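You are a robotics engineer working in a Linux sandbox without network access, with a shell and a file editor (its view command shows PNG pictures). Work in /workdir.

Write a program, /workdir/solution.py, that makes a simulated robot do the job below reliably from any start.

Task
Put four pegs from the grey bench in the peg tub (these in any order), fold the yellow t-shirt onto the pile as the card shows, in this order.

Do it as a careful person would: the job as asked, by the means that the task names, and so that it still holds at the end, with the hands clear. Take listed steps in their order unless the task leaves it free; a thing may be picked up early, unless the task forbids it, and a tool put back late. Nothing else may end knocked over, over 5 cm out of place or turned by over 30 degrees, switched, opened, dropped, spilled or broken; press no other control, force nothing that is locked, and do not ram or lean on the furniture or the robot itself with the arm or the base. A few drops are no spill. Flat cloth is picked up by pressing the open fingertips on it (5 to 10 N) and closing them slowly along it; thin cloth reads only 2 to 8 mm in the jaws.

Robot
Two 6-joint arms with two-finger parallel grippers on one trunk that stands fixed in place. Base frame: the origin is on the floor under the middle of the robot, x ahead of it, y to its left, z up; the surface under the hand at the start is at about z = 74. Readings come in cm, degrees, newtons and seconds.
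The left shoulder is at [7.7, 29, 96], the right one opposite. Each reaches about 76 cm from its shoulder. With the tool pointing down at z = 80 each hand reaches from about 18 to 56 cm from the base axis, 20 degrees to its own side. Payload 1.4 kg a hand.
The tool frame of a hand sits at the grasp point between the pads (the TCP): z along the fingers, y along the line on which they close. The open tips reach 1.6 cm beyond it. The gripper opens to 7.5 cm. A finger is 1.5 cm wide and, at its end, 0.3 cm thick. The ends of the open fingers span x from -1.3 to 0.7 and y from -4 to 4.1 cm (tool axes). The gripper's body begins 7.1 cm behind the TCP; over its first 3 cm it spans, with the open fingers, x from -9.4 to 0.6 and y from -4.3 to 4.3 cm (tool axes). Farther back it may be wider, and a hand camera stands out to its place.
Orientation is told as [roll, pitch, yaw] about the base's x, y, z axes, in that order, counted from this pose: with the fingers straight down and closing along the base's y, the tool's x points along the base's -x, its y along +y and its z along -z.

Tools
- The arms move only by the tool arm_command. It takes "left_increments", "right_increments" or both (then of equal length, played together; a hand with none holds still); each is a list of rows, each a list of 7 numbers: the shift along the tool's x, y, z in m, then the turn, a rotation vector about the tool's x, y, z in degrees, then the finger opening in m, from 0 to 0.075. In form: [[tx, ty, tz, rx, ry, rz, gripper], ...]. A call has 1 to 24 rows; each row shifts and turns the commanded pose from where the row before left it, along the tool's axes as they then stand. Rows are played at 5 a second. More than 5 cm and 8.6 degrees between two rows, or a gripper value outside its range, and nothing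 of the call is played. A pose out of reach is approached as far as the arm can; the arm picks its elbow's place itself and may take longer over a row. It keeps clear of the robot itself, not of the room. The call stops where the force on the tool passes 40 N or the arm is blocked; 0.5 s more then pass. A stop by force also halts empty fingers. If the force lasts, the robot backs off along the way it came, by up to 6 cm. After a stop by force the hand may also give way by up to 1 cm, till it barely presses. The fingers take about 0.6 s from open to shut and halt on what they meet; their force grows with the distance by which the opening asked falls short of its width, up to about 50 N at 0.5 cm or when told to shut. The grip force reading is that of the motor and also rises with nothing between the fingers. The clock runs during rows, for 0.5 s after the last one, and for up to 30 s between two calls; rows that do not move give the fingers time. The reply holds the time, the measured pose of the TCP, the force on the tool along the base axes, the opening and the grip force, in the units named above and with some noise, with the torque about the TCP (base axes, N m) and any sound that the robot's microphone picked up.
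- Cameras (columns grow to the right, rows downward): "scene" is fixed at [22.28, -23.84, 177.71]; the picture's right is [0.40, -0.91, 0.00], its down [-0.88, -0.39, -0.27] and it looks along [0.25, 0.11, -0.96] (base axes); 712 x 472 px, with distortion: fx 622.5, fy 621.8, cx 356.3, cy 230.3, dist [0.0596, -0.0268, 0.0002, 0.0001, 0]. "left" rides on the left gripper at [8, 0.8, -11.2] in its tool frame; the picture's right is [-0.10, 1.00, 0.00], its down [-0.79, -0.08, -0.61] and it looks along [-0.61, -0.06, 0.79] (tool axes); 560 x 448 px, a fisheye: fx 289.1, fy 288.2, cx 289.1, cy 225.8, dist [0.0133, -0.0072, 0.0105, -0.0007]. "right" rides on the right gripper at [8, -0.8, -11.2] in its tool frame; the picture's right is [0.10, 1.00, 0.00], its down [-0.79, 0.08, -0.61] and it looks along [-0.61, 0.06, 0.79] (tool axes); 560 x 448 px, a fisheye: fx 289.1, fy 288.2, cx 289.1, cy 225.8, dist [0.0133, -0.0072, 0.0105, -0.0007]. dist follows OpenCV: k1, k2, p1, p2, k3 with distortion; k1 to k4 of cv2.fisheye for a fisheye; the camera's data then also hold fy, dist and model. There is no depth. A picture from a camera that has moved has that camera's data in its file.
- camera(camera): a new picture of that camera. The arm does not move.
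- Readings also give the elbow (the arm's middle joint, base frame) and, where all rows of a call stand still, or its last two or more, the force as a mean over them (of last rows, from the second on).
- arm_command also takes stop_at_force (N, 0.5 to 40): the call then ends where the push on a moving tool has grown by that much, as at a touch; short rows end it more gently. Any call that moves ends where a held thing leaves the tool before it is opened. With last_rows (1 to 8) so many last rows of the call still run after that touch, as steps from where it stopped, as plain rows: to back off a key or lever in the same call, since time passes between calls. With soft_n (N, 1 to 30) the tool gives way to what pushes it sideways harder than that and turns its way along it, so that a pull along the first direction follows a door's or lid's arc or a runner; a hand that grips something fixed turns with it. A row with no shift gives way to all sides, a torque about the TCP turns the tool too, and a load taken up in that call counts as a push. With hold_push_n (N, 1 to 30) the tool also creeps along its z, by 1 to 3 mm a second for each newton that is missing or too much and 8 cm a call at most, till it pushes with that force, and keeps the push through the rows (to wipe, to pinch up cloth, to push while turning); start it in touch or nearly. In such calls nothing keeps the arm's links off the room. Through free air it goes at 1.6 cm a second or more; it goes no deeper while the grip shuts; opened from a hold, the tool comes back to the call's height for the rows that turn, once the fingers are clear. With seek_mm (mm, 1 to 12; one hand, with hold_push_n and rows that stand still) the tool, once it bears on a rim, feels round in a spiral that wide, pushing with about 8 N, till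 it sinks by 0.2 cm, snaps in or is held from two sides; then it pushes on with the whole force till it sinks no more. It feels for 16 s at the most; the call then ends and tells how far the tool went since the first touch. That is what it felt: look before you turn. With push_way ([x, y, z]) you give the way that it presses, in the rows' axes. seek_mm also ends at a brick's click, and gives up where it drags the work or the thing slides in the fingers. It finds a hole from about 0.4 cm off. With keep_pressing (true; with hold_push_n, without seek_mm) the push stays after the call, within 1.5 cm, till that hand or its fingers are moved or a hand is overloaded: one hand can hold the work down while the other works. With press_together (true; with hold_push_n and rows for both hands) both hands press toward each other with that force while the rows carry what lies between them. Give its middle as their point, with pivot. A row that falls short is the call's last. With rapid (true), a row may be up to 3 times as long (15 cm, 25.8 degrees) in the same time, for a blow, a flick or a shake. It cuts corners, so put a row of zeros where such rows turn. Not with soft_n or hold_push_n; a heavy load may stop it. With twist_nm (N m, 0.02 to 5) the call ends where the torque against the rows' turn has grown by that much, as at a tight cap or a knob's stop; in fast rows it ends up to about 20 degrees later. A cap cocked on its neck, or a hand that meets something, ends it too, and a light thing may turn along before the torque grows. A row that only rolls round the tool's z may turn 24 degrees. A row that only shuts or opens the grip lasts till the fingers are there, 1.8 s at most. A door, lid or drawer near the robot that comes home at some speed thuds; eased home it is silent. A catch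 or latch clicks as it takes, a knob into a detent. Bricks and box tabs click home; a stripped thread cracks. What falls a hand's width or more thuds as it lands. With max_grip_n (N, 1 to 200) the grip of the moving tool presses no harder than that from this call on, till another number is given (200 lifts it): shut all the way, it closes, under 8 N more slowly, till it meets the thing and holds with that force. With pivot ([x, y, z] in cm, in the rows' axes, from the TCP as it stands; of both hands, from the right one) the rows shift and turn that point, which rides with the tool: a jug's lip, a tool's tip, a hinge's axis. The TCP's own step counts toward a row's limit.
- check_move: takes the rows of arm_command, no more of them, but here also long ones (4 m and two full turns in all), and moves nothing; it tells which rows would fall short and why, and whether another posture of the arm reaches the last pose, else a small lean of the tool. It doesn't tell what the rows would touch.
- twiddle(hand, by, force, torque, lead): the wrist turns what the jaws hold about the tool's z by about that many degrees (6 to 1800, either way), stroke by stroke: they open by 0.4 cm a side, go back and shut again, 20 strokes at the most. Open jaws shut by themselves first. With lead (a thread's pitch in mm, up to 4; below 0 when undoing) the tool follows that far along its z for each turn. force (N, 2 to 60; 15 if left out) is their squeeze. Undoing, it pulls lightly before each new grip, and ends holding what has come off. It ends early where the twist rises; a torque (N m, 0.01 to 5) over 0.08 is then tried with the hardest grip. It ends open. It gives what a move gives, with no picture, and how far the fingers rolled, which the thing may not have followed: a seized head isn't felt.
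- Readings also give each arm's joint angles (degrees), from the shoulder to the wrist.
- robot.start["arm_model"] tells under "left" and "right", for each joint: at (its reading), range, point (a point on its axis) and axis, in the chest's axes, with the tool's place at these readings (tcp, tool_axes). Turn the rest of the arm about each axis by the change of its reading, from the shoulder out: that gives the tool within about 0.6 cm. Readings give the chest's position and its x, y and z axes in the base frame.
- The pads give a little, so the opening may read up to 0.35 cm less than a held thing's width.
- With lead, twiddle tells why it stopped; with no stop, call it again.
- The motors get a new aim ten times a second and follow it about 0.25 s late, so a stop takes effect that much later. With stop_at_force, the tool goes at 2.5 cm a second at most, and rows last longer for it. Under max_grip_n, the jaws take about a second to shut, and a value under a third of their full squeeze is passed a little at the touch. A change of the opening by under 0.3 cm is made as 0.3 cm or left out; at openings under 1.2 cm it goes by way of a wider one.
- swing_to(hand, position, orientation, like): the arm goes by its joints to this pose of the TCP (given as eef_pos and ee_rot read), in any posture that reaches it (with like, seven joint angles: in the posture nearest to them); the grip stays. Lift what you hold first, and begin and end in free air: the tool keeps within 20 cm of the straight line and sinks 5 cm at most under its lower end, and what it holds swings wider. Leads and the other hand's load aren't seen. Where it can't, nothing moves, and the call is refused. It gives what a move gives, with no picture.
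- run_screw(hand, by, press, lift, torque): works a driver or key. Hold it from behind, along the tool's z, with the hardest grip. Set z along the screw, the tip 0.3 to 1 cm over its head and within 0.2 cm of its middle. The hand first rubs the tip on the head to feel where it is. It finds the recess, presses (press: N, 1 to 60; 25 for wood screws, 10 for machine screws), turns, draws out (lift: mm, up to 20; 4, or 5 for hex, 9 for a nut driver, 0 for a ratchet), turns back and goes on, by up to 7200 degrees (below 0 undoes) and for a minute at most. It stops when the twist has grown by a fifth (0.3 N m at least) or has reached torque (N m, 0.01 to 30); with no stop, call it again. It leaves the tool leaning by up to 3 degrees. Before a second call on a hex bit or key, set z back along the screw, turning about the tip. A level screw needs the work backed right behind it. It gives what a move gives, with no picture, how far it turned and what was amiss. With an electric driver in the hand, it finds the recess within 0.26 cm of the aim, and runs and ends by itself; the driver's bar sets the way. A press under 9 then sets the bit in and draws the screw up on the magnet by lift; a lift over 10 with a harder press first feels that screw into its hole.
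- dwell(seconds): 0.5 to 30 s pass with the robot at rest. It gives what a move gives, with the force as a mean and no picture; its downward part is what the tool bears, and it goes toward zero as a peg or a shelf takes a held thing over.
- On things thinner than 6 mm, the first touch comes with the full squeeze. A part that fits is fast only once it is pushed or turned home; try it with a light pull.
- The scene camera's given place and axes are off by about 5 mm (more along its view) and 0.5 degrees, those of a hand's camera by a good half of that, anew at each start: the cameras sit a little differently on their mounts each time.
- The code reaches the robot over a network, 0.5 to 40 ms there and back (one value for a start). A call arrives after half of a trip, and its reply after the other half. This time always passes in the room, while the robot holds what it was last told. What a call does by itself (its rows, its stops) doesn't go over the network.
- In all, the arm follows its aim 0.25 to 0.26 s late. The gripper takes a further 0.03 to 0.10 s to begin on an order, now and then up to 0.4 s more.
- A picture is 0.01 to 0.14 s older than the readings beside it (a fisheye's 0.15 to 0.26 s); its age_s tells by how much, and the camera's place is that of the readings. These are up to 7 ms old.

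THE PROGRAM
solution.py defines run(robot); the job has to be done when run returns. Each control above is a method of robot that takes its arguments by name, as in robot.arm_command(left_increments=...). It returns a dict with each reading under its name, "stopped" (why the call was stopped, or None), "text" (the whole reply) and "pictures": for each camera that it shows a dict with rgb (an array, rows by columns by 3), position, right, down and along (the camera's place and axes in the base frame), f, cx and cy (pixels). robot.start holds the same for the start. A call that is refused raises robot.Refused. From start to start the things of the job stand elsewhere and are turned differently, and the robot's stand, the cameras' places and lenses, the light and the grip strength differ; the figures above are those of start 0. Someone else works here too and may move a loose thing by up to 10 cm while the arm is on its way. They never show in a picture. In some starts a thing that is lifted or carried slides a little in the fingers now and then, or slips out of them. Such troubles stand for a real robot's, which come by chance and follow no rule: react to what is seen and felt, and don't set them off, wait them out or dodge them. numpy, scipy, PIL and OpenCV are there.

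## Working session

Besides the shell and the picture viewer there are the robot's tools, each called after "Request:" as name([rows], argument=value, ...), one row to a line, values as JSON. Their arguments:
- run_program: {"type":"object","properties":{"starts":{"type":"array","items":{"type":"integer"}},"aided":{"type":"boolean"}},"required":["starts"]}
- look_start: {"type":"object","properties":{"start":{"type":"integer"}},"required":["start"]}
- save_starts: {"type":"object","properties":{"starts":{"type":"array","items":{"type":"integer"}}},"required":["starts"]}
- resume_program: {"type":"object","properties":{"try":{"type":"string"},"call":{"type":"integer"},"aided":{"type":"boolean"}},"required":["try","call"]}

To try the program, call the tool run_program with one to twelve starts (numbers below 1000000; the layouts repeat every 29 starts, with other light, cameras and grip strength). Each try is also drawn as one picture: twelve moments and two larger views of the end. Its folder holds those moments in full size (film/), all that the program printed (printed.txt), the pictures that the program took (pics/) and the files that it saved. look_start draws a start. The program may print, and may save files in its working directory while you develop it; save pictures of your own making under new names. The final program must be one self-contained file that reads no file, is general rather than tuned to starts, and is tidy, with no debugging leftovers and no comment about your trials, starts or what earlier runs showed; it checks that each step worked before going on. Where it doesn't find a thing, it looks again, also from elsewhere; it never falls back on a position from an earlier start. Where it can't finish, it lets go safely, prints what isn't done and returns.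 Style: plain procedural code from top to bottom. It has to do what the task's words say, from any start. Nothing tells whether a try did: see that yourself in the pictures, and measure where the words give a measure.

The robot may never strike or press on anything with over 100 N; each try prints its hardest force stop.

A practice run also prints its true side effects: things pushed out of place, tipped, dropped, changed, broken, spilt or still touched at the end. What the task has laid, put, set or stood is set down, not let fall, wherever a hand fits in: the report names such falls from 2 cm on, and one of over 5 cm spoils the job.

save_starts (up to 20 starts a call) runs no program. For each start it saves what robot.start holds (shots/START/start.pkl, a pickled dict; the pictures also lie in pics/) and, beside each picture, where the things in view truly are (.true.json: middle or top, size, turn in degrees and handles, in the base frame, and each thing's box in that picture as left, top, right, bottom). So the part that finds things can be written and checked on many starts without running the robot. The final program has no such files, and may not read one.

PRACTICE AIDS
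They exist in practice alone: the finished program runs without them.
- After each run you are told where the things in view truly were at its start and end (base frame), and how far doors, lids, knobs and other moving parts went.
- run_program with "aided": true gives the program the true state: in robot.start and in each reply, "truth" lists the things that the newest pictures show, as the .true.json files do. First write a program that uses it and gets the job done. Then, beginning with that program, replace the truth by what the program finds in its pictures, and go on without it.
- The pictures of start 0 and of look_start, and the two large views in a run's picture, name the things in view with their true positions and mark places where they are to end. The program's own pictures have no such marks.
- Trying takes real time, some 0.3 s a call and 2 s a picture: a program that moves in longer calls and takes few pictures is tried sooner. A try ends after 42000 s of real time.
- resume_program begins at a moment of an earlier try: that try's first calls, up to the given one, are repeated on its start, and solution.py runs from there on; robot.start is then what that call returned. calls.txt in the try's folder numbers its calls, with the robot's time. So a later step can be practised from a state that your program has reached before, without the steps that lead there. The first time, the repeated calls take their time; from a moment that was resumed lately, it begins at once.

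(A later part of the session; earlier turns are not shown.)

```bash
cd /workdir; cat src/a_core.py src/b_sight.py
```

```text
"""Put four pegs in the tub, then fold the yellow t-shirt onto the pile as the card shows.

Lengths are in cm and angles in degrees, in the base frame. Arm postures are six joint angles.
"""
import itertools

import cv2
import numpy as np
from scipy import ndimage, optimize
from scipy.spatial.transform import Rotation

HANDS = ("left", "right")
OTHER = {"left": "right", "right": "left"}
BASE = {"left": np.array([6.0, 30.0, 96.0]), "right": np.array([6.0, -30.0, 96.0])}
PLATE = np.array([16.7, 44.0, 86.0])
JOINT_LOW = np.array([-140.0, -80.0, 18.0, -85.0, 8.0, -115.0])
JOINT_HIGH = np.array([140.0, 112.0, 170.0, 85.0, 172.0, 115.0])
TUCKED = np.array([0.0, 92.0, 76.0, 90.0, 0.0])
ALL_ROUND = np.arange(-180, 180, 5.0)
UP = np.array([0.0, 0.0, 1.0])
DOWN = np.diag([-1.0, 1.0, -1.0])
BENCH = 74.0
PEG_SEEN = BENCH + 1.0
TUB_HEIGHT = 4.5
TUB_RADIUS = 5.6
TUB_SEEN = BENCH + 3.6
PILE_SEEN = BENCH + 3.5
CARD_SLOPE = 2.7
PEGS = 4
PEG_OPENING = 3.6
LENGTH, BREADTH = 43.5, 30.6
PINCH = 3.5
PRESS = 0.65
HEM_SPAN = 26.0
HEM_SHIFT = 37.0
AT_HEM, AT_SLEEVE = 7.2, 8.8
DRAG_PRESS = 1.0
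WIDE = 7.4
FOLD_TRIES = 1

# What the hand hides in the picture of its own camera.
SHUT_FINGERS = np.array([[284, 184], [306, 184], [372, 285], [384, 322], [425, 332], [425, 448], [150, 448],
                         [150, 332], [200, 322], [214, 285]])
OPEN_FINGERS = np.array([[205, 170], [390, 165], [505, 305], [480, 448], [110, 448], [95, 315]])

# Top views of the bench are images on this grid: rows run toward the robot, columns to its right.
CELL = 0.25
GRID_X, GRID_Y = np.meshgrid(np.arange(100, -25, -CELL), np.arange(75, -100, -CELL), indexing="ij")
GRID = np.stack([GRID_X, GRID_Y], -1)

# Balls that cover the hand (tool frame) and the arm as they are, and as the robot keeps them off its other arm.
HAND_BALLS = np.array([[-1.5, 2.5, -3], [-1.5, -2.5, -3], [-7.5, 2.5, -9], [-7.5, -2.5, -9], [-1.5, 2.5, -9],
                       [-1.5, -2.5, -9], [8.3, 0, -11.6], [3.5, 0, -12], [-4.45, 0, -13]])
BALL_RADII = np.array([2.0] * 8 + [4.5] * 10)
ZONE_BALLS = np.array([[-1, 4.8, -1.2], [-1, -4.8, -1.2], [-9.6, 6.4, -8.9], [-9.6, -6.4, -8.9], [-0.6, 6.7, -10.4],
                       [-0.6, -6.7, -10.4], [-4.4, 3.6, -17.8], [-4.4, -3.6, -17.8], [8.9, 0, -13], [-8.4, 0, -19.8]])
ZONE_RADII = np.array([1.5, 1.5, 1.6, 1.6, 1.3, 1.3, 3.2, 3.2, 1.9, 4.6, 2.9, 5.7, 4.8, 4.8, 4.8, 9, 6, 5, 5])
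ON_ROBOT = 3

state = {}


class Trouble(Exception):
    """A step could not be planned or did not work."""


# ---------------------------------------------------------------- geometry

def vec(*values):
    return np.array(values, float)


def norm(v):
    return np.linalg.norm(v, axis=-1)


def unit(angle):
    return np.stack([np.cos(np.radians(angle)), np.sin(np.radians(angle))], -1)


def heading(v):
    return np.degrees(np.arctan2(v[..., 1], v[..., 0]))


def wrap(angle, period=360):
    return (angle + period / 2) % period - period / 2


def at(xy, z):
    """Points with these ground positions and heights."""
    xy, z = np.broadcast_arrays(np.asarray(xy, float), np.asarray(z, float)[..., None])
    return np.concatenate([xy, z[..., :1]], -1)


def turned(rotvec):
    rotvec = np.asarray(rotvec, float)
    return Rotation.from_rotvec(rotvec.reshape(-1, 3), degrees=True).as_matrix().reshape(rotvec.shape + (3,))


def placed(shape, origin, angle):
    """A flat shape, its first axis turned to this angle and its origin put there; one for each origin."""
    origin, angle = np.asarray(origin)[..., None, :], np.asarray(angle)[..., None]
    return origin + shape[:, :1] * unit(angle) + shape[:, 1:] * unit(angle + 90)


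def cell(xy):
    row = np.clip(np.rint((GRID_X[0, 0] - xy[..., 0]) / CELL), 0, GRID_X.shape[0] - 1)
    column = np.clip(np.rint((GRID_Y[0, 0] - xy[..., 1]) / CELL), 0, GRID_X.shape[1] - 1)
    return np.nan_to_num(row).astype(int), np.nan_to_num(column).astype(int)


def depth(mask):
    """For each cell, how far it lies inside the mask; below zero outside of it."""
    inside = cv2.distanceTransform(mask.astype(np.uint8), cv2.DIST_L2, 5)
    outside = cv2.distanceTransform((~mask).astype(np.uint8), cv2.DIST_L2, 5)
    return np.clip(np.where(mask, inside - 0.5, 0.5 - outside) * CELL, -200, 200)


def opened(mask, radius):
    return depth(depth(mask) > radius) > -radius


def closed(mask, radius):
    return depth(depth(mask) > -radius) > radius


def patches(mask, least):
    """The connected parts of a mask with at least this area, the largest first."""
    count, labels, stats, _ = cv2.connectedComponentsWithStats(mask.astype(np.uint8))
    order = sorted(range(1, count), key=lambda k: -stats[k, 4])
    return [labels == k for k in order if stats[k, 4] * CELL ** 2 >= least]


# ---------------------------------------------------------------- the arms

def tool(yaw, tilt=0.0, toward=None):
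    """Tool axes: fingers down, turned by yaw, then tilted so that they point toward that heading."""
    yaw, tilt, toward = np.broadcast_arrays(yaw, tilt, yaw if toward is None else toward)
    return turned(at(unit(toward - 90.0), 0) * tilt[..., None]) @ turned(UP * yaw[..., None]) @ DOWN


def bearing(hand, xy):
    return heading(np.asarray(xy)[..., :2] - BASE[hand][:2])


def chain(hand, joints):
    """TCP, tool axes and the places of shoulder, elbow, wrist and last joint."""
    base, shoulder, elbow, pitch, swing, roll = np.moveaxis(np.radians(joints), -1, 0)[..., None]
    out = np.concatenate([np.cos(base), np.sin(base), 0 * base], -1)
    side = np.cross(UP, out)
    upper, fore, link = (out * np.sin(t) + UP * np.cos(t)
                         for t in (shoulder, shoulder + elbow - 0.2402, shoulder + elbow + pitch))
    places = [BASE[hand] + 2 * out]
    for length, way in ((26.4, upper), (25.22, fore), (7.41, link)):
        places.append(places[-1] + length * way)
    z = link * np.sin(swing) + side * np.cos(swing)
    x = np.cross(side, link)
    x = x * np.cos(roll) + np.cross(z, x) * np.sin(roll)
    return places[-1] + 16.6 * z + 4.45 * x, np.stack([x, np.cross(z, x), z], -1), places


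def pose_of(hand, joints):
    return chain(hand, joints)[:2]


def solve(hand, tcp, axes, limited=True):
    """The joints that give this pose; NaN where there are none."""
    x, z = axes[..., 0], axes[..., 2]
    last = tcp - 16.6 * z - 4.45 * x - BASE[hand]
    base = heading(last)
    out, side = at(unit(base), 0), at(unit(base + 90), 0)
    pitch = np.arctan2((z * out).sum(-1), z[..., 2]) % (2 * np.pi)
    far = (last * out).sum(-1) - 2 - 7.41 * np.sin(pitch)
    high = last[..., 2] - 7.41 * np.cos(pitch)
    bend = np.arccos(np.clip((far ** 2 + high ** 2 - 26.4 ** 2 - 25.22 ** 2) / (2 * 26.4 * 25.22), -1, 1))
    shoulder = np.arctan2(far, high) - np.arctan2(25.22 * np.sin(bend), 26.4 + 25.22 * np.cos(bend))
    unrolled = np.cross(side, out * np.sin(pitch)[..., None] + UP * np.cos(pitch)[..., None])
    roll = np.arctan2((x * np.cross(z, unrolled)).sum(-1), (x * unrolled).sum(-1))
    swing = np.arccos(np.clip((z * side).sum(-1), -1, 1))
    joints = np.degrees(np.stack([np.radians(base), shoulder, bend + 0.2402, pitch - shoulder - bend - 0.2402,
                                  swing, roll], -1))
    if limited:
        motors = joints - state["offsets"][hand]
        cramped = motors[..., 2] - motors[..., 1] > 175
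        joints[((motors < JOINT_LOW) | (motors > JOINT_HIGH)).any(-1) | (bend < 0.2) | cramped] = np.nan
    return joints


def balls(hand, joints, cover=HAND_BALLS):
    """Middles of the balls that cover a hand and its arm."""
    tcp, axes, (shoulder, elbow, wrist, last) = chain(hand, joints)
    arm = [last, wrist] + [wrist + (elbow - wrist) * k for k in (0.25, 0.5, 0.75, 1)]
    arm += [elbow + (shoulder - elbow) * k for k in (0.33, 0.67, 1)]
    return np.concatenate([tcp[..., None, :] + cover @ np.swapaxes(axes, -1, -2), np.stack(arm, -2)], -2)


def on_plate(points):
    """Whether these places are over the robot's own top plate."""
    return (points[..., 0] < PLATE[0]) & (abs(points[..., 1]) < PLATE[1])


def set_heights(heights):
    """Keep a map of how high things stand, widened for each size of ball."""
    heights = np.where(on_plate(GRID), np.maximum(heights, PLATE[2] + 1.5), heights)
    state["heights"] = {}
    for radius in set(BALL_RADII):
        disc = cv2.getStructuringElement(cv2.MORPH_ELLIPSE, (2 * int(radius / CELL) + 1,) * 2)
        state["heights"][radius] = cv2.dilate(heights.astype(np.float32), disc)


def headroom(hand, joints):
    """How far the hand and arm, but for the fingertips, stay above everything; below zero if out of reach."""
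    middles = balls(hand, joints)
    room = [middles[..., k, 2] - radius - state["heights"][radius][cell(middles[..., k, :])]
            for k, radius in enumerate(BALL_RADII[:-ON_ROBOT])]
    as_read = balls(hand, joints - state["offsets"][hand], ZONE_BALLS)[..., :-ON_ROBOT, :]
    as_read[..., 1] = abs(as_read[..., 1])
    off_plate = (norm(np.maximum(as_read - PLATE, 0)) - ZONE_RADII[:-ON_ROBOT]).min(-1)
    return np.nan_to_num(np.minimum(np.min(room, 0), 4 * (off_plate - 0.7)), nan=-99)


def leeway(hand, joints, other=None):
    """How far the whole hand and arm stay off everything, the other arm included."""
    other = aim_joints(OTHER[hand]) if other is None else other
    tcp = pose_of(hand, joints)[0]
    tips = tcp[..., 2] - 2.6 - state["heights"][4.5][cell(tcp)]
    apart = gap({hand: joints, OTHER[hand]: other}) - 2.5
    return np.nan_to_num(np.min([headroom(hand, joints), tips, apart], 0), nan=-99)


def gap(joints):
    """How far the two arms stay apart, both truly and by their motors' readings."""
    gaps = []
    for read in (0, 1):
        left, right = (balls(hand, joints[hand] - read * state["offsets"][hand], ZONE_BALLS) for hand in HANDS)
        apart = norm(left[..., :, None, :] - right[..., None, :, :]) - ZONE_RADII - ZONE_RADII[:, None]
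        gaps.append(apart.min((-1, -2)) + 2 * (1 - read))
    return np.nan_to_num(np.minimum(*gaps), nan=-99)


def postures(hand, tcp, yaw, margin=0.3):
    """For each point, joints that put the TCP there, as upright and as near to this yaw as they can; else NaN."""
    tilts = np.r_[np.arange(0, 50, 3.0), np.arange(50, 111, 6.0), -8, -16, -24, 10, 20, 30, 40, 50]
    inward = np.arange(len(tilts)) >= len(tilts) - 5
    facing = bearing(hand, tcp)[..., None]
    roll = np.clip(wrap(np.asarray(yaw)[..., None] - facing), -105, 105)
    joints = solve(hand, tcp[..., None, :], tool(facing + roll, tilts, np.where(inward, 180, facing)))
    cost = np.where(headroom(hand, joints) > margin, abs(tilts), np.inf)
    best = np.take_along_axis(joints, cost.argmin(-1)[..., None, None], -2)[..., 0, :]
    return np.where(np.isfinite(cost.min(-1))[..., None], best, np.nan)


def tip_drop(axes, opening):
    """How far the lowest fingertip is under the TCP."""
    x, y, z = np.moveaxis(axes[..., 2, :], -1, 0)
    return np.maximum(0.8 * x, -0.7 * x) + abs(y) * (opening / 2 + 0.2) - 1.6 * z


def choices(*options):
    """Every combination of these options, as one flat array for each."""
    return [grid.ravel().astype(float) for grid in np.meshgrid(*options)]


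def read_pose(hand):
    reply = state["reply"]
    axes = Rotation.from_euler("xyz", reply[hand + "_ee_rot"], degrees=True).as_matrix() @ DOWN
    return vec(*reply[hand + "_eef_pos"]), axes


def read_joints(hand):
    """Where the joints truly are."""
    return solve(hand, *read_pose(hand), limited=False) + state["offsets"][hand]


def aim_joints(hand):
    """Where the joints were last told to be."""
    return solve(hand, *state["aim"][hand], limited=False) + state["offsets"][hand]


def aim_point(hand):
    return pose_of(hand, aim_joints(hand))[0]


def lag(hand):
    """How far the TCP stays off its aim."""
    return pose_of(hand, read_joints(hand))[0] - aim_point(hand)


def width(hand):
    return state["reply"][hand + "_width"]


def holds(hand):
    return width(hand) > 0.1 and state["opening"][hand] == 0


# ---------------------------------------------------------------- moving

def between(ways, shares):
    """Postures at these places along a list of postures, counted in steps of the list."""
    return np.stack([np.interp(shares, np.arange(len(ways)), joint) for joint in np.transpose(ways)], -1)


def paced(ways, step):
    """Rows of postures for each hand that follow its way at an even speed, the hands in step."""
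    count = len(next(iter(ways.values()))) - 1
    shares = np.linspace(0, count, 30 * count + 1)
    effort = np.full(len(shares) - 1, 1e-6)
    for hand, way in ways.items():
        tcp, axes = pose_of(hand, between(way, shares))
        turn = Rotation.from_matrix(np.swapaxes(axes[:-1], 1, 2) @ axes[1:]).magnitude()
        effort = np.max([effort, norm(np.diff(tcp, axis=0)) / step, np.degrees(turn) / 7.9], 0)
    total = np.concatenate([[0], np.cumsum(effort)])
    shares = np.interp(np.linspace(0, total[-1], int(np.ceil(total[-1])) + 1)[1:], total, shares)
    return {hand: between(way, shares) for hand, way in ways.items()}


def move(*legs, step=4.6, opening=None, rest=0, **options):
    """Play legs of {hand: postures to pass}, with the fingers going to this opening, then rest some rows."""
    ways = {hand: [aim_joints(hand)] for hand in legs[0]}
    for leg in legs:
        for hand, rows in paced({h: [ways[h][-1], *leg[h]] for h in leg}, step).items():
            ways[hand] += list(rows)
    ways = {hand: np.array(way[1:] + way[-1:] * rest) for hand, way in ways.items()}
    if opening is not None:
        state["opening"].update(dict.fromkeys(ways, opening))
    while len(next(iter(ways.values()))):
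        rows = {hand + "_increments": rows_through(hand, way[:24]) for hand, way in ways.items()}
        ways = {hand: way[24:] for hand, way in ways.items()}
        reply = state["reply"] = state["robot"].arm_command(**rows, **options)
        if reply["stopped"] or "out of reach" in reply["text"]:
            log("STOP", reply["stopped"], [l for l in reply["text"].split("\n") if "reach" in l], *map(aim_joints, ways))  #dev
            short = max(norm(lag(hand)) for hand in ways)
            state["aim"].update({hand: read_pose(hand) for hand in ways})
            if reply["stopped"] or short > 3:
                raise Trouble(reply["stopped"] or "a move fell short")
            if len(next(iter(ways.values()))):
                move(ways, step=step, **options)
            return


def rows_through(hand, way):
    """The rows that take a hand from its aim through these postures, the last of which becomes its aim."""
    rows = []
    for goal in zip(*pose_of(hand, way - state["offsets"][hand])):
        (tcp, axes), state["aim"][hand] = state["aim"][hand], goal
        turn = Rotation.from_matrix(axes.T @ goal[1]).as_rotvec(degrees=True)
        rows.append(np.r_[(goal[0] - tcp) @ axes / 100, turn, state["opening"][hand] / 100].tolist())
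    return rows


def grip(hands, opening, rest=0, **options):
    move({hand: [aim_joints(hand)] for hand in hands}, opening=opening, rest=rest, **options)
< truncated lines 354-378 >
...t is None for lift in lifts):
            continue
        room = leeway(hand, between([lifts[0], *detour, lifts[1]], np.linspace(0, len(detour) + 1, 60)), other).min()
        if room > best[0] + 0.3:
            best = room, [lifts[0]], detour + [lifts[1]], [goal]
        if best[0] > 1.5:
            break
    if best[0] < min(0, gap({hand: start, OTHER[hand]: other}) - 2.5) - 0.5:
        return None
    legs = []
    for leg in best[1:]:
        if abs(leg[-1] - start).max() > 0.01 or len(leg) > 1:
            legs.append({hand: leg})
        start = leg[-1]
    return legs or [{hand: [goal]}]


def parked(hand):
    return np.r_[60 if hand == "left" else -75, TUCKED]


def travel(goals, opening=None, rest=0):
    """Take the hands to these postures one after the other, by way of their parking places if need be."""
    aside = [[]] + [[(hand, parked(hand)) for hand in hands] for count in (1, 2)
                    for hands in itertools.permutations(HANDS, count) if not any(map(holds, hands))]
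    for first, then in itertools.product(aside, itertools.permutations(goals.items())):
        places, trips = {hand: aim_joints(hand) for hand in HANDS}, []
        for hand, goal in first + list(then):
            trips.append(route(hand, places[hand], goal, places[OTHER[hand]]))
            places[hand] = goal
            if trips[-1] is None:
                break
        else:
            for legs in trips:
                move(*legs, opening=opening if list(legs[0])[0] in goals else None, rest=rest)
            return
    raise Trouble("there is no clear way for the hands")


def rise(hands, height, opening=None):
    """Lift these hands straight up, as far as they can go."""
    goals = {}
    for hand in hands:
        lifts = (raised(hand, aim_joints(hand), height * share) for share in (1, 0.6, 0.3))
        goals[hand] = [next((lift for lift in lifts if lift is not None), aim_joints(hand))]
    move(goals, opening=opening)


def park(hand):
    """Take a hand out of the way, to its own side."""
    if abs(parked(hand) - aim_joints(hand)).max() > 8:
        travel({hand: parked(hand)})


def wake(robot):
    state.clear()
    state.update(robot=robot, reply=robot.start, offsets={}, skew={}, tint={}, mount={})
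    for hand in HANDS:
        state["offsets"][hand], state["skew"][hand], state["tint"][hand] = np.zeros(6), np.zeros(3), np.zeros(3)
        tcp, axes = read_pose(hand)
        picture = robot.start["pictures"][hand]
        state["mount"][hand] = (picture["position"] - tcp) @ axes, axes.T @ frame_of(picture)
    state["aim"] = {hand: read_pose(hand) for hand in HANDS}
    state["opening"] = {hand: min(width(hand), 7.5) for hand in HANDS}
    far = np.min([norm(GRID - BASE[hand][:2]) for hand in HANDS], 0)
    set_heights(np.clip(BENCH + CARD_SLOPE * np.maximum(far - 54, GRID_X - 58), BENCH + 7, BENCH + 27))


# ---------------------------------------------------------------- seeing

def frame_of(picture):
    return np.stack([picture["right"], picture["down"], picture["along"]], 1)


def snapshot(hand):
    """A picture from a hand once it has come to rest, with the motor angles at which it was taken."""
    for _ in range(8):
        before = read_pose(hand)[0]
        state["reply"] = state["robot"].dwell(seconds=0.5)
        if norm(read_pose(hand)[0] - before) < 0.08:
            break
    reply = state["robot"].camera(camera=hand)
    state["truth"] = reply.get("truth")  #dev
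    picture = reply["pictures"][hand]
    place, frame = state["mount"][hand]
    axes = frame_of(picture) @ frame.T
    motors = solve(hand, picture["position"] - axes @ place, axes, limited=False)
    hidden = SHUT_FINGERS if width(hand) < 1.2 else OPEN_FINGERS
    view = dict(picture, hand=hand, motors=motors, hidden=hidden, other=read_joints(OTHER[hand]))
    state.setdefault("views", []).append(dict(view, rgb=None, truth=state["truth"], ncall=CALLS[0]))  #dev
    return view


def lens(view):
    """Where the camera truly was, and its axes."""
    hand = view["hand"]
    tcp, axes = pose_of(hand, view["motors"] + state["offsets"][hand])
    place, frame = state["mount"][hand]
    return tcp + axes @ place, axes @ frame @ turned(state["skew"][hand])


def pixels(view, points):
    place, frame = lens(view)
    local = (points - place) @ frame
    side = norm(local[..., :2]) + 1e-9
    angle = np.minimum(np.arctan2(side, local[..., 2]), 1.3)
    spread = angle * np.polyval([*view["dist"][::-1], 1], angle ** 2)
    return local[..., :2] * (spread / side)[..., None] * (view["f"], view["fy"]) + (view["cx"], view["cy"])


def clear_field(view):
    """The part of a picture that shows the room and not the robot."""
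    clear = np.zeros(view["rgb"].shape[:2], np.uint8)
    cv2.circle(clear, (int(view["cx"]), int(view["cy"])), int(view["f"] * 1.04), 1, -1)
    cv2.fillPoly(clear, [view["hidden"]], 0)
    middles = balls(OTHER[view["hand"]], view["other"])
    for pixel, size in zip(pixels(view, middles), (BALL_RADII + 3) / norm(middles - lens(view)[0])):
        cv2.circle(clear, tuple(pixel.astype(int).tolist()), int(min(size, 1) * view["f"]), 0, -1)
    return cv2.erode(clear, np.ones((5, 5)), borderValue=0)


def is_grey(colours):
    red, green, blue = np.moveaxis(colours, -1, 0)
    return (abs(red - blue) < 0.11) & (abs(red - green) < 0.075)


def top_view(view, z):
    """A picture laid on the grid at this height, and how well each cell is seen.

    The colours are logarithms, with the bench at zero. Highlights are stretched, as the camera clips them.
    """
    place = lens(view)[0]
    points = at(GRID, z)
    where = pixels(view, points).astype(np.float32)
    colours = cv2.remap(view["rgb"].astype(np.float32), where, None, cv2.INTER_LINEAR)
    colours = np.log(colours + 8 * np.maximum(colours - 244, 0) + 4)
    colours = cv2.GaussianBlur(colours, (0, 0), 0.6) - state["tint"][view["hand"]]
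    over_plate = place + (points - place) * (place[2] - PLATE[2]) / (place[2] - z)
    seen = (cv2.remap(clear_field(view), where, None, cv2.INTER_NEAREST) > 0) & ~on_plate(over_plate)
    distance = norm(points - place)
    quality = seen * (place[2] - z) / distance * (30 / np.maximum(distance, 30)) ** 2
    grey = colours[is_grey(colours) & (quality > 0.15), 1]
    return colours - (np.percentile(grey, 40) if len(grey) else np.log(130)), quality


def mosaic(views, z):
    """One top view made of the best parts of several pictures."""
    colours, quality = top_view(views[0], z)
    for view in views[1:]:
        more, better = top_view(view, z)
        colours = np.where((better > quality)[..., None], more, colours)
        quality = np.maximum(quality, better)
    return colours, quality


def coloured(colours, name):
    red, green, blue = np.moveaxis(colours, -1, 0)
    if name == "red":
        return (red - green > 0.7) & (red - blue > 0.7)
    if name == "yellow":
        return (green - blue > 0.5) & (red > green) & (red - green < 0.6)
    if name == "green":
        return (green - red > 0.25) & (green > blue - 0.05)
    if name == "wood":
        return (red - blue > 0.26) & (red - green < 0.5) & (red > -0.7)
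    return is_grey(colours) & (abs(green) < 0.3)


def outline(mask):
    contours = cv2.findContours(mask.astype(np.uint8), cv2.RETR_EXTERNAL, cv2.CHAIN_APPROX_NONE)[0]
    columns, rows = max(contours, key=len)[:, 0].T
    return GRID[rows, columns]


def covered(corners):
    """The cells inside the convex outline of these points."""
    rows, columns = cell(corners)
    hull = cv2.convexHull(np.stack([columns, rows], 1).astype(np.int32))
    return cv2.fillPoly(np.zeros(GRID_X.shape, np.uint8), [hull], 1) > 0


def box_of(mask):
    """Middle, heading of the long side, length and breadth of the smallest rectangle round a mask."""
    middle, sides, angle = cv2.minAreaRect(outline(mask).astype(np.float32))
    return vec(*middle), angle + 90 * (sides[1] > sides[0]), max(sides) + CELL, min(sides) + CELL


def rim_of(mask, near=0.5, far=2.0):
    """The cells just round a mask."""
    return depth(mask).clip(-far, -near) == depth(mask)


def whole(mask, quality):
    return quality[rim_of(mask, 0, 0.6)].min() > 0.05


def find_tub(view):
    """The middle of the red tub, if this picture shows all of it."""
    colours, quality = top_view(view, TUB_SEEN)
    for patch in patches(closed(coloured(colours, "red") & (quality > 0), 3), 55)[:1]:
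        inside = depth(covered(outline(patch)))
        if 4.3 < inside.max() < 7 and whole(patch, quality):
            return GRID[inside > inside.max() - 0.3].mean(0)


def find_sail(view, z=PILE_SEEN):
    """The top shirt of the pile and the middle of the white sail printed on it, if this picture shows the sail."""
    colours, quality = top_view(view, z)
    for patch in patches(coloured(colours, "green") & (quality > 0), 120):
        top = opened(ndimage.binary_fill_holes(closed(patch, 2.5)), 1)
        sail = (depth(top) > 0.5) & (colours[..., 0] > 0.1) & (abs(colours[..., 0] - colours[..., 2]) < 0.2)
        if top.sum() * CELL ** 2 < 600 and 18 < sail.sum() * CELL ** 2 < 65 and whole(closed(sail, 1), quality):
            return top, GRID[sail].mean(0)


def slab_of(points):
    """Middle and heading of a patch, and how far its length and breadth are off a peg's."""
    spreads, ways = np.linalg.eigh(np.cov(points.T))
    return points.mean(0), heading(ways[:, 1]), abs(np.sqrt(12 * spreads) - (2.0, 7.9))


def find_pegs(view, pairs=False):
    """Middle and heading of each peg that lies on the bench in this picture: by itself, or else against another."""
    colours, quality = top_view(view, PEG_SEEN)
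    pegs = []
    cloth = depth(state["shirt"] if pairs else opened(coloured(colours, "yellow"), 1.2)) > -0.5
    for patch in patches(closed(coloured(colours, "wood") & ~cloth & (quality > 0), 0.4), 26 if pairs else 6):
        if patch.sum() * CELL ** 2 > (55 if pairs else 26) or not whole(patch, quality):
            continue
        points = GRID[patch]
        slabs = [slab_of(points)]
        if pairs:
            along = points @ unit(np.arange(0, 180, 10)).T
            halves = [half for share in (44, 50, 56) for half in (along > np.percentile(along, share, axis=0)).T]
            slabs = min(([slab_of(points[half]), slab_of(points[~half])] for half in halves),
                        key=lambda pair: norm(np.r_[pair[0][2], pair[1][2]]))
        bare = (is_grey(colours) | cloth & (not pairs))[rim_of(patch)].mean()
        if bare > (0.75 if pairs else 0.55) and all((off < (1.3, 1.6)).all() for _, _, off in slabs):
            pegs += [(middle, angle) for middle, angle, _ in slabs]
    return pegs


def viewpoint(hand, target, height, roll=0.0, least_tilt=0.0):
    """A posture with the TCP at this height whose camera has the target in its clear field."""
    facing = bearing(hand, target)
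    axes = tool(facing + roll, np.arange(least_tilt, 71, 5.0), facing)
    sight, place = axes @ vec(-0.2, 0, 0.98), axes @ state["mount"][hand][0]
    joints = solve(hand, at(target, BENCH) - sight * (BENCH - height - place[:, 2:]) / sight[:, 2:] - place, axes)
    joints = joints[leeway(hand, joints) > 2]
    return joints[0] if len(joints) else None


def look_from(hand, joints):
    travel({hand: joints}, opening=0, rest=2)
    return snapshot(hand)


# ---------------------------------------------------------------- getting to know the bench and the arms

def learn_tint(views):
    """Take the bench round the tub and the shirt for grey."""
    found = []
    for view in views:
        colours, quality = top_view(view, BENCH)
        for patch in patches((coloured(colours, "red") | coloured(colours, "yellow")) & (quality > 0.12), 50):
            found.append(np.median(colours[rim_of(patch, 2, 8) & (quality > 0)], 0))
    found = [tint - tint[1] for tint in found if abs(tint - tint[1]).max() < 0.27]
    if found:
        state["tint"][views[0]["hand"]] += np.median(found, 0)
    return bool(found)


def sight_lines(views):
    """Match the pegs, the tub and the sail between pictures: their places, and each picture's rays to them."""
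    sightings = []
    for view in views:
        tub, sail = find_tub(view), find_sail(view)
        points = [at(middle, PEG_SEEN) for middle, _ in find_pegs(view)]
        points += [] if tub is None else [at(tub, TUB_SEEN)]
        sightings.append((view, np.reshape(points, (-1, 3)), None if sail is None else at(sail[1], PILE_SEEN)))
    sails = [sail for _, _, sail in sightings if sail is not None]
    counts = np.array([len(points) for _, points, _ in sightings])
    if (counts > 1).sum() < 4 or not sails:
        raise Trouble("the pegs, the tub and the pile were not seen well enough")
    marks = sightings[np.where(counts > 5, 0, counts).argmax()][1]
    lines = []
    for view, points, sail in sightings:
        matches = [] if sail is None else [(sail, len(marks))]
        if len(points) > 1:
            shifts = (marks[:, None] - points).reshape(-1, 3) * (1, 1, 0)
            misses = norm((marks[:, None] - points - shifts[:, None, None]) * (1, 1, 9))
            misses = misses[(misses.min(1).clip(0, 3).sum(1) + 0.1 * norm(shifts)).argmin()]
            matches += [(point, miss.argmin()) for point, miss in zip(points, misses.T) if miss.min() < 2.5]
        if matches:
            place, frame = lens(view)
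            lines.append((view, (np.array([m[0] for m in matches]) - place) @ frame, [m[1] for m in matches]))
    return np.vstack([marks, np.median(sails, 0)]), lines


def calibrate(views):
    """Find the errors of the joints and cameras that make all pictures agree; give the sail's place."""
    marks, lines = sight_lines(views)
    blur = np.where(marks[:, 2] == TUB_SEEN, 0.018, 0.008)
    usual = np.r_[0, TUCKED]

    def misfit(guess):
        for hand, errors in zip(HANDS, guess[:18].reshape(2, 9)):
            state["offsets"][hand], state["skew"][hand] = errors[:6].copy(), errors[6:].copy()
        places = guess[18:].reshape(-1, 3)
        misses = [guess[:18] / np.tile([2.5] * 6 + [0.5, 0.2, 0.2], 2),
                  (places - marks)[:, 2] / np.where(marks[:, 2] == PEG_SEEN, 0.02, 0.5)]
        misses += [(pose_of(hand, usual + state["offsets"][hand])[0] - pose_of(hand, usual)[0]) / 0.7 for hand in HANDS]
        for view, rays, which in lines:
            place, frame = lens(view)
            rays = rays @ frame.T
            miss = place + rays * (places[which, 2:] - place[2]) / rays[:, 2:] - places[which]
            miss = miss[:, :2] / (blur[which] * norm(rays) ** 2 / -rays[:, 2])[:, None]
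            misses.append((miss / (1 + norm(miss)[:, None] ** 2 / 6) ** 0.4).ravel())
        return np.concatenate(misses)

    fit = optimize.least_squares(misfit, np.r_[np.zeros(18), marks.ravel()], max_nfev=40)
    log("calibrated", len(lines), np.median(abs(misfit(fit.x))), fit.x[:18], fit.x[-3:])  #dev
    misfit(fit.x)
    return fit.x[-3:]
```

```bash
cd /workdir; sed -n 350,382p src/a_core.py; cat src/c_bench.py; cat src/d_pegs.py
```

```text
def grip(hands, opening, rest=0, **options):
    move({hand: [aim_joints(hand)] for hand in hands}, opening=opening, rest=rest, **options)


def tilted(hand, tcp, axes):
    """The joints for these poses, with the tool tilted outward as far as it must be; NaN where that does not help."""
    tilts = turned(at(unit(bearing(hand, tcp) - 90), 0)[..., None, :] * np.arange(0, 60, 2.0)[:, None])
    options = solve(hand, tcp[..., None, :], tilts @ axes[..., None, :, :])
    first = np.isnan(options[..., 0]).argmin(-1)
    return np.take_along_axis(options, first[..., None, None], -2)[..., 0, :]


def raised(hand, joints, rise):
    """The posture that much straight above this one; None if there is none."""
    tcp, axes = pose_of(hand, joints)
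    joints = tilted(hand, tcp + UP * rise, axes)
    return None if np.isnan(joints[0]) else joints


def route(hand, start, goal, other):
    """Legs of a way between two postures that is clear of the room and of the other arm; None if there is none."""
    ends = [pose_of(hand, joints)[0] for joints in (start, goal)]
    tucked = [np.r_[joints[0], TUCKED] for joints in (start, goal)]
    best = -np.inf, None
    for height, detour in itertools.product((0, 83, 88, 95), ([], tucked, tucked[:1], tucked[1:])):
        lifts = [raised(hand, joints, max(0, height - tcp[2])) for joints, tcp in zip((start, goal), ends)]
        if any(lift is None for lift in lifts):
            continue
        room = leeway(hand, between([lifts[0], *detour, lifts[1]], np.linspace(0, len(detour) + 1, 60)), other).min()
        if room > best[0] + 0.3:
            best = room, [lifts[0]], detour + [lifts[1]], [goal]
def learn_bench(views):
    """Map where the bench is, and how high the card stands on it."""
    colours, quality = mosaic(views, BENCH)
    bare = (coloured(colours, "bench") | coloured(colours, "yellow")) & (quality > 0.02)
    bare = patches(closed(opened(closed(bare, 0.3), 1.5), 3), 1000)
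    if not bare:
        raise Trouble("the bench was not made out")
    state["card"] = np.zeros(GRID_X.shape)
    printed = is_grey(colours) & (abs(colours[..., 1]) > 0.3) & (quality > 0.02) & (norm(GRID) > 45)
    shirts = closed(opened(coloured(colours, "yellow") | coloured(colours, "green"), 2.5), 3)
    for card in patches(closed(opened(closed(printed & (depth(shirts) < -1.5), 2.5), 3), 8), 300)[:1]:
        inward = heading(GRID[card].mean(0)) + np.arange(-25, 46)
        front = np.percentile(GRID[card][::5] @ unit(inward).T, 0.5, axis=0) + np.arange(-1, 8, CELL)[:, None]
        feet = placed(np.stack(choices(0, np.arange(-90, 90)), 1), front[..., None] * unit(inward), inward)
        behind, before = (card[cell(feet + side * unit(inward)[:, None])].sum(-1) for side in (0.6, -0.6))
        row, column = np.unravel_index((behind - before).argmax(), front.shape)
        behind = GRID @ unit(inward[column]) - front[row, column]
        state["card"] = np.clip(CARD_SLOPE * behind, 0, 28) * (depth(card) > -2)
    state["bench"] = ndimage.binary_fill_holes(bare[0]) & (state["card"] == 0)


def find_pile(view):
    """Middle and collar's heading, length and breadth of the pile's top shirt, if this picture shows its full size."""
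    found = find_sail(view, state["pile_top"])
    if found:
        middle, angle, length, breadth = box_of(found[0])
        log("pile", middle, angle, length, breadth)  #dev
        if 20 < length < 23.5 and 16.6 < breadth < 19.5:
            return np.r_[middle, wrap(angle + 180 * ((found[1] - middle) @ unit(angle) > 0)), length, breadth]


def map_things(clothes=1):
    """Bring the maps of heights, with or without the clothes, and of the bench's free places up to date."""
    middle, (angle, length, breadth) = state["pile"][:2], state["pile"][2:]
    along, across = (abs((GRID - middle) @ unit(angle + turn)) for turn in (0, 90))
    pile = (along < length / 2 + 1) & (across < breadth / 2 + 1)
    tub = norm(GRID - state["tub"]) < TUB_RADIUS + 0.5
    set_heights(BENCH + np.max([state["card"], tub * TUB_HEIGHT, clothes * pile * (state["pile_top"] - BENCH),
                                clothes * state["shirt"] * state["heap"]], 0))
    state["free_of_tub"] = depth(state["bench"] & ~pile)
    state["free"] = depth(state["bench"] & ~pile & ~tub)
    state["obstacles"] = -depth(pile | (state["card"] > 0))


def sweep(hand, facings):
    """Pictures of the bench from a near and a far place in each of these directions."""
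    park(OTHER[hand])
    stands = [solve(hand, at(BASE[hand][:2] + far * unit(facing), z), tool(facing, tilt))
              for facing in facings for far, z, tilt in ((25, 103, 6), (46, 101, 20))]
    return [look_from(hand, joints) for joints in stands if leeway(hand, joints) > 0]


def views_of(hand, target, stands):
    """Pictures of a place, taken one at a time from each (height, roll, tilt) that the hand can take."""
    park(OTHER[hand])
    for stand in stands:
        joints = viewpoint(hand, target, *stand)
        if joints is not None:
            yield look_from(hand, joints)


def nearest_hand(xy):
    return min(HANDS, key=lambda hand: norm(xy - BASE[hand][:2]))


def seek(hand, find, place, what):
    """Look at a place, from elsewhere if need be, till this finder sees its thing."""
    for view in views_of(hand, place, ((96, 0, 0), (104, 0, 0), (98, 50, 0), (98, -50, 0), (112, 0, 20))):
        found = find(view)
        if found is not None:
            return found
    raise Trouble(f"{what} was not found")


def sails_in(views):
    return [found[1] for found in map(find_sail, views) if found]


def get_to_know():
    """Survey the bench, calibrate the arms, find the tub, the pile and the shirt; give the pictures taken."""
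    views = []
    for hand, facings, more in (("right", (-50, -5, 40), (70,)), ("left", (5, -40), (45, -70))):
        seen = sweep(hand, facings)
        if not learn_tint(seen):
            seen += sweep(hand, more)
            if not learn_tint(seen):
                raise Trouble("the bench was not found")
        views += seen
    sails = sails_in(views)
    if not sails or min(sail[0] for sail in sails) < 25:
        views += sweep("right", (-90,))
        sails = sails_in(views)
    pegs = [middle for view in views for middle, _ in find_pegs(view)]
    if not sails or not pegs:
        raise Trouble("the pile and the pegs were not both found")

    stands = ((100, 0, 0), (90, 70, 0), (100, 50, 15), (108, 0, 30), (100, -50, 15), (90, -70, 0), (88, 0, 20))
    close = []
    for hand in HANDS:
        close += views_of(hand, np.median(pegs, 0), stands)
        learn_tint([view for view in views + close if view["hand"] == hand])
    over_pile = list(views_of(nearest_hand(sails[0]), np.median(sails, 0), stands))
    sail = calibrate(views + close + over_pile)
    learn_bench(views)

    colours, quality = mosaic(views, BENCH + 2)
    near_bench = (depth(closed(state["bench"], 12)) > 0) & (state["card"] == 0) & (quality > 0.05)
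    tub, shirt = (patches(coloured(colours, name) & near_bench, 50) for name in ("red", "yellow"))
    if not tub or not shirt:
        raise Trouble("the tub and the shirt were not both found")
    place = GRID[tub[0]].mean(0)
    state["bench"] |= (depth(tub[0]) > -4) & (state["card"] == 0)
    state.update(shirt=shirt[0], heap=6, pile_top=sail[2])
    piles = [pile for pile in map(find_pile, over_pile) if pile is not None]
    state["pile"] = np.median(piles, 0) if piles else seek(nearest_hand(sail[:2]), find_pile, sail[:2], "the pile")
    state["tub"] = seek(nearest_hand(place), find_tub, place, "the tub")
    map_things()
    return views + close


# ---------------------------------------------------------------- the pegs and their tub

def drop_ways(hand, held, axes, yaw, count, shift=(0, 1.1), solver=tilted):
    """Postures over the tub and in it that lay the peg level, for grips with the TCP this far from under the peg."""
    facing = bearing(hand, state["tub"])
    spot = at(placed(vec(shift) * (1, (-1) ** count), state["tub"], facing)[0], BENCH + (1.7 if count else 0.8))
    spin = turned(UP * (facing - yaw)[..., None])
    tcp = spot + (spin @ held[..., None])[..., 0]
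    return np.stack([solver(hand, tcp + height * UP, spin @ axes) for height in (5, 0)], -2)


def grip_places(pegs):
    """The three best places for the pads on the first of these pegs, clear of the others, and their costs."""
    (peg, angle), *others = pegs
    shift, aside = choices((0, 1.3, -1.3, 2.4, -2.4), (0, 0.7, -0.7))
    pads = placed(np.stack([shift, aside], 1), peg, angle)
    cost = 6 * abs(shift) + 15 * abs(aside)
    tips = placed(np.stack(choices((-0.7, 0.7), (-2, 2)), 1), pads, angle)
    for other in others:
        spine = placed(np.stack(choices(np.linspace(-3.2, 3.2, 9), 0), 1), *other)
        cost += 40 * short_of(norm(tips[:, :, None] - spine).min((1, 2)), 1.6)
    best = np.argsort(cost)[:3]
    return pads[best], cost[best]


def plan_peg(hand, pegs, count):
    """The cost of the best grip on the first peg, postures over and at it, the opening, and the grip for drop_ways."""
    peg, angle = pegs[0]
    flip, twist, lean, side, which = choices((0, 180), (0, 15, -15, 30, -30, 45, -45), np.arange(-48, 49, 4),
                                             (0, 10, -10, 20, -20), range(3))
    pads, cost = (values[which.astype(int)] for values in grip_places(pegs))
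    yaw = angle + flip + twist
    axes = turned(at(unit(yaw), 0) * side[:, None]) @ tool(yaw, lean)
    opening = PEG_OPENING + 0.05 * abs(twist)
    tcp = at(pads - axes[:, :2, 2], BENCH + 0.3 + tip_drop(axes, opening))
    held = tcp - at(peg + ((pads - peg) @ unit(angle + 90))[:, None] * unit(angle + 90), BENCH)
    ways = np.concatenate([np.stack([solve(hand, tcp + height * UP, axes) for height in (4, 0)], 1),
                           drop_ways(hand, held, axes, yaw, count, solver=solve)], 1)
    on_cloth = np.max([depth(state["shirt"])[cell(pads + way * unit(yaw + 90))] for way in (-2, 2)], 0)
    cost += 0.6 * abs(twist) + 0.3 * abs(lean) + 1.2 * abs(side) + 10 * np.clip(on_cloth + 1, 0, 2)
    cost += 15 * short_of(headroom(hand, ways).min(1), 0.5) + 0.5 * short_of(ways[..., 2], 45).max(1)
    best = np.nan_to_num(cost, nan=np.inf).argmin()
    return np.nan_to_num(cost[best], nan=np.inf), ways[best, :2], opening[best], (held[best], axes[best], yaw[best])


def pegs_near(place):
    """A finder for the peg that lies at a place, followed by the others in view."""
    def find(view):
        pegs = sorted(find_pegs(view) + find_pegs(view, pairs=True), key=lambda peg: norm(peg[0] - place))
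        return pegs if pegs and norm(pegs[0][0] - place) < 3 else None
    return find


def stow_peg(peg, count):
    """Take the peg that was seen here and lay it in the tub, which holds so many already."""
    hand = min(HANDS, key=lambda hand: plan_peg(hand, [peg], count)[0] - 20 * (hand == state.get("peg_hand")))
    state["peg_hand"] = hand
    pegs = seek(hand, pegs_near(peg[0]), peg[0], "a peg")
    cost, (over, down), opening, held = plan_peg(hand, pegs, count)
    log("peg", hand, *pegs[0], cost, [t["centre"] for t in true("peg") if norm(t["centre"][:2] - peg[0]) < 3])  #dev
    if cost > 190:
        raise Trouble("a peg is out of reach")
    travel({hand: over}, opening=opening)
    move({hand: [down]}, step=2, rest=1)
    grip([hand], 0)
    if width(hand) < 1.0:
        grip([hand], opening)
        press({hand: shifted(hand, down, -1.1 * UP)}, 0.9)
        down = shifted(hand, aim_joints(hand), UP)
        move({hand: [down]})
        grip([hand], 0)
    log("took", width(hand), lag(hand))  #dev
    if not 1.0 < width(hand) < 3.6:
        raise Trouble("a peg was missed")
    move({hand: [over]})
    try:
        state["tub"] = seek(hand, find_tub, state["tub"], "the tub")
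        log("tub", state["tub"], width(hand), [t["centre"] for t in true("peg tub")])  #dev
        map_things()
        above, inside = drop_ways(hand, *held, count)
        if width(hand) < 1.0 or np.isnan([above, inside]).any():
            raise Trouble("a peg could not be brought to the tub")
        travel({hand: above})
    except Trouble:
        if width(hand) > 1.0:
            travel({hand: over})
            move({hand: [down]}, step=2)
        raise
    for shift in ((0, -1.1), (-1.2, 0), (1.2, 0), (0, 2.2), None):
        move({hand: [inside]}, step=2, rest=2)
        log("drop", lag(hand))  #dev
        if lag(hand)[2] < 1.2 or shift is None:
            break
        ways = drop_ways(hand, *held, count, shift)
        if not np.isnan(ways).any():
            move({hand: [above]}, {hand: ways[:1]})
            above, inside = ways
    grip([hand], width(hand) + 0.9, rest=1)
    move({hand: [above]}, step=3)


def loose_pegs(views, pairs):
    """The pegs that these pictures show on the bench, those seen most often first."""
    seen = [peg for view in views for peg in find_pegs(view, pairs) if state["free_of_tub"][cell(peg[0])] > -1]
    pegs = []
    while seen:
        groups = [[other for other in seen if norm(other[0] - peg[0]) < 2] for peg in seen]
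        best = max(range(len(seen)), key=lambda k: len(groups[k]))
        if len(groups[best]) > 1:
            pegs.append(seen[best])
        seen = [peg for peg in seen if norm(peg[0] - seen[best][0]) >= 2]
    return pegs


def stow_pegs(views):
    """Put the pegs in the tub, and look again till none is left on the bench."""
    count = 0
    for again in range(6):
        pegs = loose_pegs(views, pairs=False)
        if count < PEGS and not pegs:
            pegs = loose_pegs(views, pairs=True)
        log("pegs", count, *[peg[0] for peg in pegs])  #dev
        if count >= PEGS and not pegs:
            return
        count = min(count, max(PEGS - len(pegs), 0))
        for peg in pegs:
            try:
                stow_peg(peg, count)
                count += 1
            except Trouble as trouble:
                log("trouble", trouble)  #dev
                let_go()
        tub = state["tub"]
        views = sweep("left", (25, -10, -45)) + sweep("right", (50, 15, -20) if again % 2 else (35, 0))
        views += views_of(nearest_hand(tub), tub, ((100, 0, 0), (100, 60, 0)))
    raise Trouble("not all four pegs are in the tub")


def plan_slide(hand, goal):
    """Postures that hold the tub by its rim on its way to this place: on the bench, just off it, and over it."""
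    round_by, flip, side, lean = choices(np.arange(0, 360, 15), (90, -90), (0, 10, 20), np.arange(-48, 49, 6))
    axes = turned(at(unit(round_by + 90), 0) * side[:, None]) @ tool(round_by + flip, lean)
    rim = at((TUB_RADIUS - 0.3) * unit(round_by), BENCH + TUB_HEIGHT - 1.2) - 0.5 * axes[..., 2]
    tcp = at(np.linspace(state["tub"], goal, 5), 0) + rim[:, None]
    ways = np.stack([solve(hand, tcp + height * UP, axes[:, None]) for height in (0, 0.7, 5)], 1)
    able = ~np.isnan(ways).any((1, 2, 3))
    cost = (0.5 * abs(lean) + abs(side - 6) + np.clip(40 - ways[..., 2], 0, None).max((1, 2)))[able]
    cost[headroom(hand, ways[able]).min((1, 2)) < 0.3] = np.inf
    return ways[able][cost.argmin()] if np.isfinite(cost).any() else None


def slide_tub(goals, costs):
    """Take the tub by its rim to the cheapest of these places that it can go to."""
    room = np.minimum(state["free_of_tub"], -depth(state["shirt"]))[cell(np.linspace(state["tub"], goals, 12, axis=1))]
    clear = room.min(1) > min(room[0, 0], TUB_RADIUS + 1) - 1
    options = [(costs[k] + 0.1 * far, hand, goals[k]) for k in np.flatnonzero(clear) for hand in HANDS
               for far in [max(norm(place - BASE[hand][:2]) for place in (goals[k], state["tub"]))] if far < 71]
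    for _, hand, goal in sorted(options, key=lambda option: option[0])[:40]:
        if plan_slide(hand, goal) is not None:
            state["tub"] = seek(hand, find_tub, state["tub"], "the tub")
            ways = plan_slide(hand, goal)
            if ways is not None:
                break
    else:
        raise Trouble("the tub has no free way")
    down, carried, over = ways
    travel({hand: over[0]}, opening=3.2)
    move({hand: down[:1]}, step=2, rest=1)
    grip([hand], 0, rest=2, max_grip_n=20)
    log("rim", hand, width(hand), state["tub"], goal, down[0])  #dev
    try:
        move({hand: carried[:1]}, {hand: carried[1:]}, {hand: [(down[-1] + carried[-1]) / 2]}, step=2.5, rest=1)
    finally:
        grip([hand], 2, rest=1, max_grip_n=200)
        state["tub"] = state["tub"] + (aim_point(hand) - pose_of(hand, down[0])[0])[:2]
        rise([hand], 6)
        map_things()
        state["tub"] = seek(hand, find_tub, state["tub"], "the tub")
        map_things()


def clear_tub_from(area):
    """Set the tub aside, away from the pile, if it stands near this area."""
    away = -depth(area)
    far = np.min([norm(GRID - BASE[hand][:2]) for hand in HANDS], 0)
    cost = 0.1 * norm(GRID - state["home"]) - 0.15 * norm(GRID - state["pile"][:2]) - np.minimum(away, 20)
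    cost += np.clip(far - 60, 0, None) + np.clip(28 - far, 0, None)
    goals = GRID[::4, ::4][state["free_of_tub"][::4, ::4] > TUB_RADIUS + 1.5]
    for _ in range(2):
        better = goals[cost[cell(goals)] < cost[cell(state["tub"])] - 3]
        if away[cell(state["tub"])] > TUB_RADIUS + 7 or not len(better):
            return
        try:
            slide_tub(better, cost[cell(better)])
        except Trouble as trouble:
            log("trouble", trouble)  #dev
            return


def put_tub_back():
    goals = np.vstack([state["home"], GRID[::8, ::8][state["free_of_tub"][::8, ::8] > TUB_RADIUS + 1]])
    for attempt in range(5):
        state["tub"] = seek(nearest_hand(state["tub"]), find_tub, state["tub"], "the tub")
        off = norm(state["tub"] - state["home"])
        if off < 2.5 + 0.5 * attempt:
            return
        better = goals[norm(goals - state["home"]) < off - 1]
        slide_tub(better, norm(better - state["home"]))
    raise Trouble("the tub is not back in its place")
```

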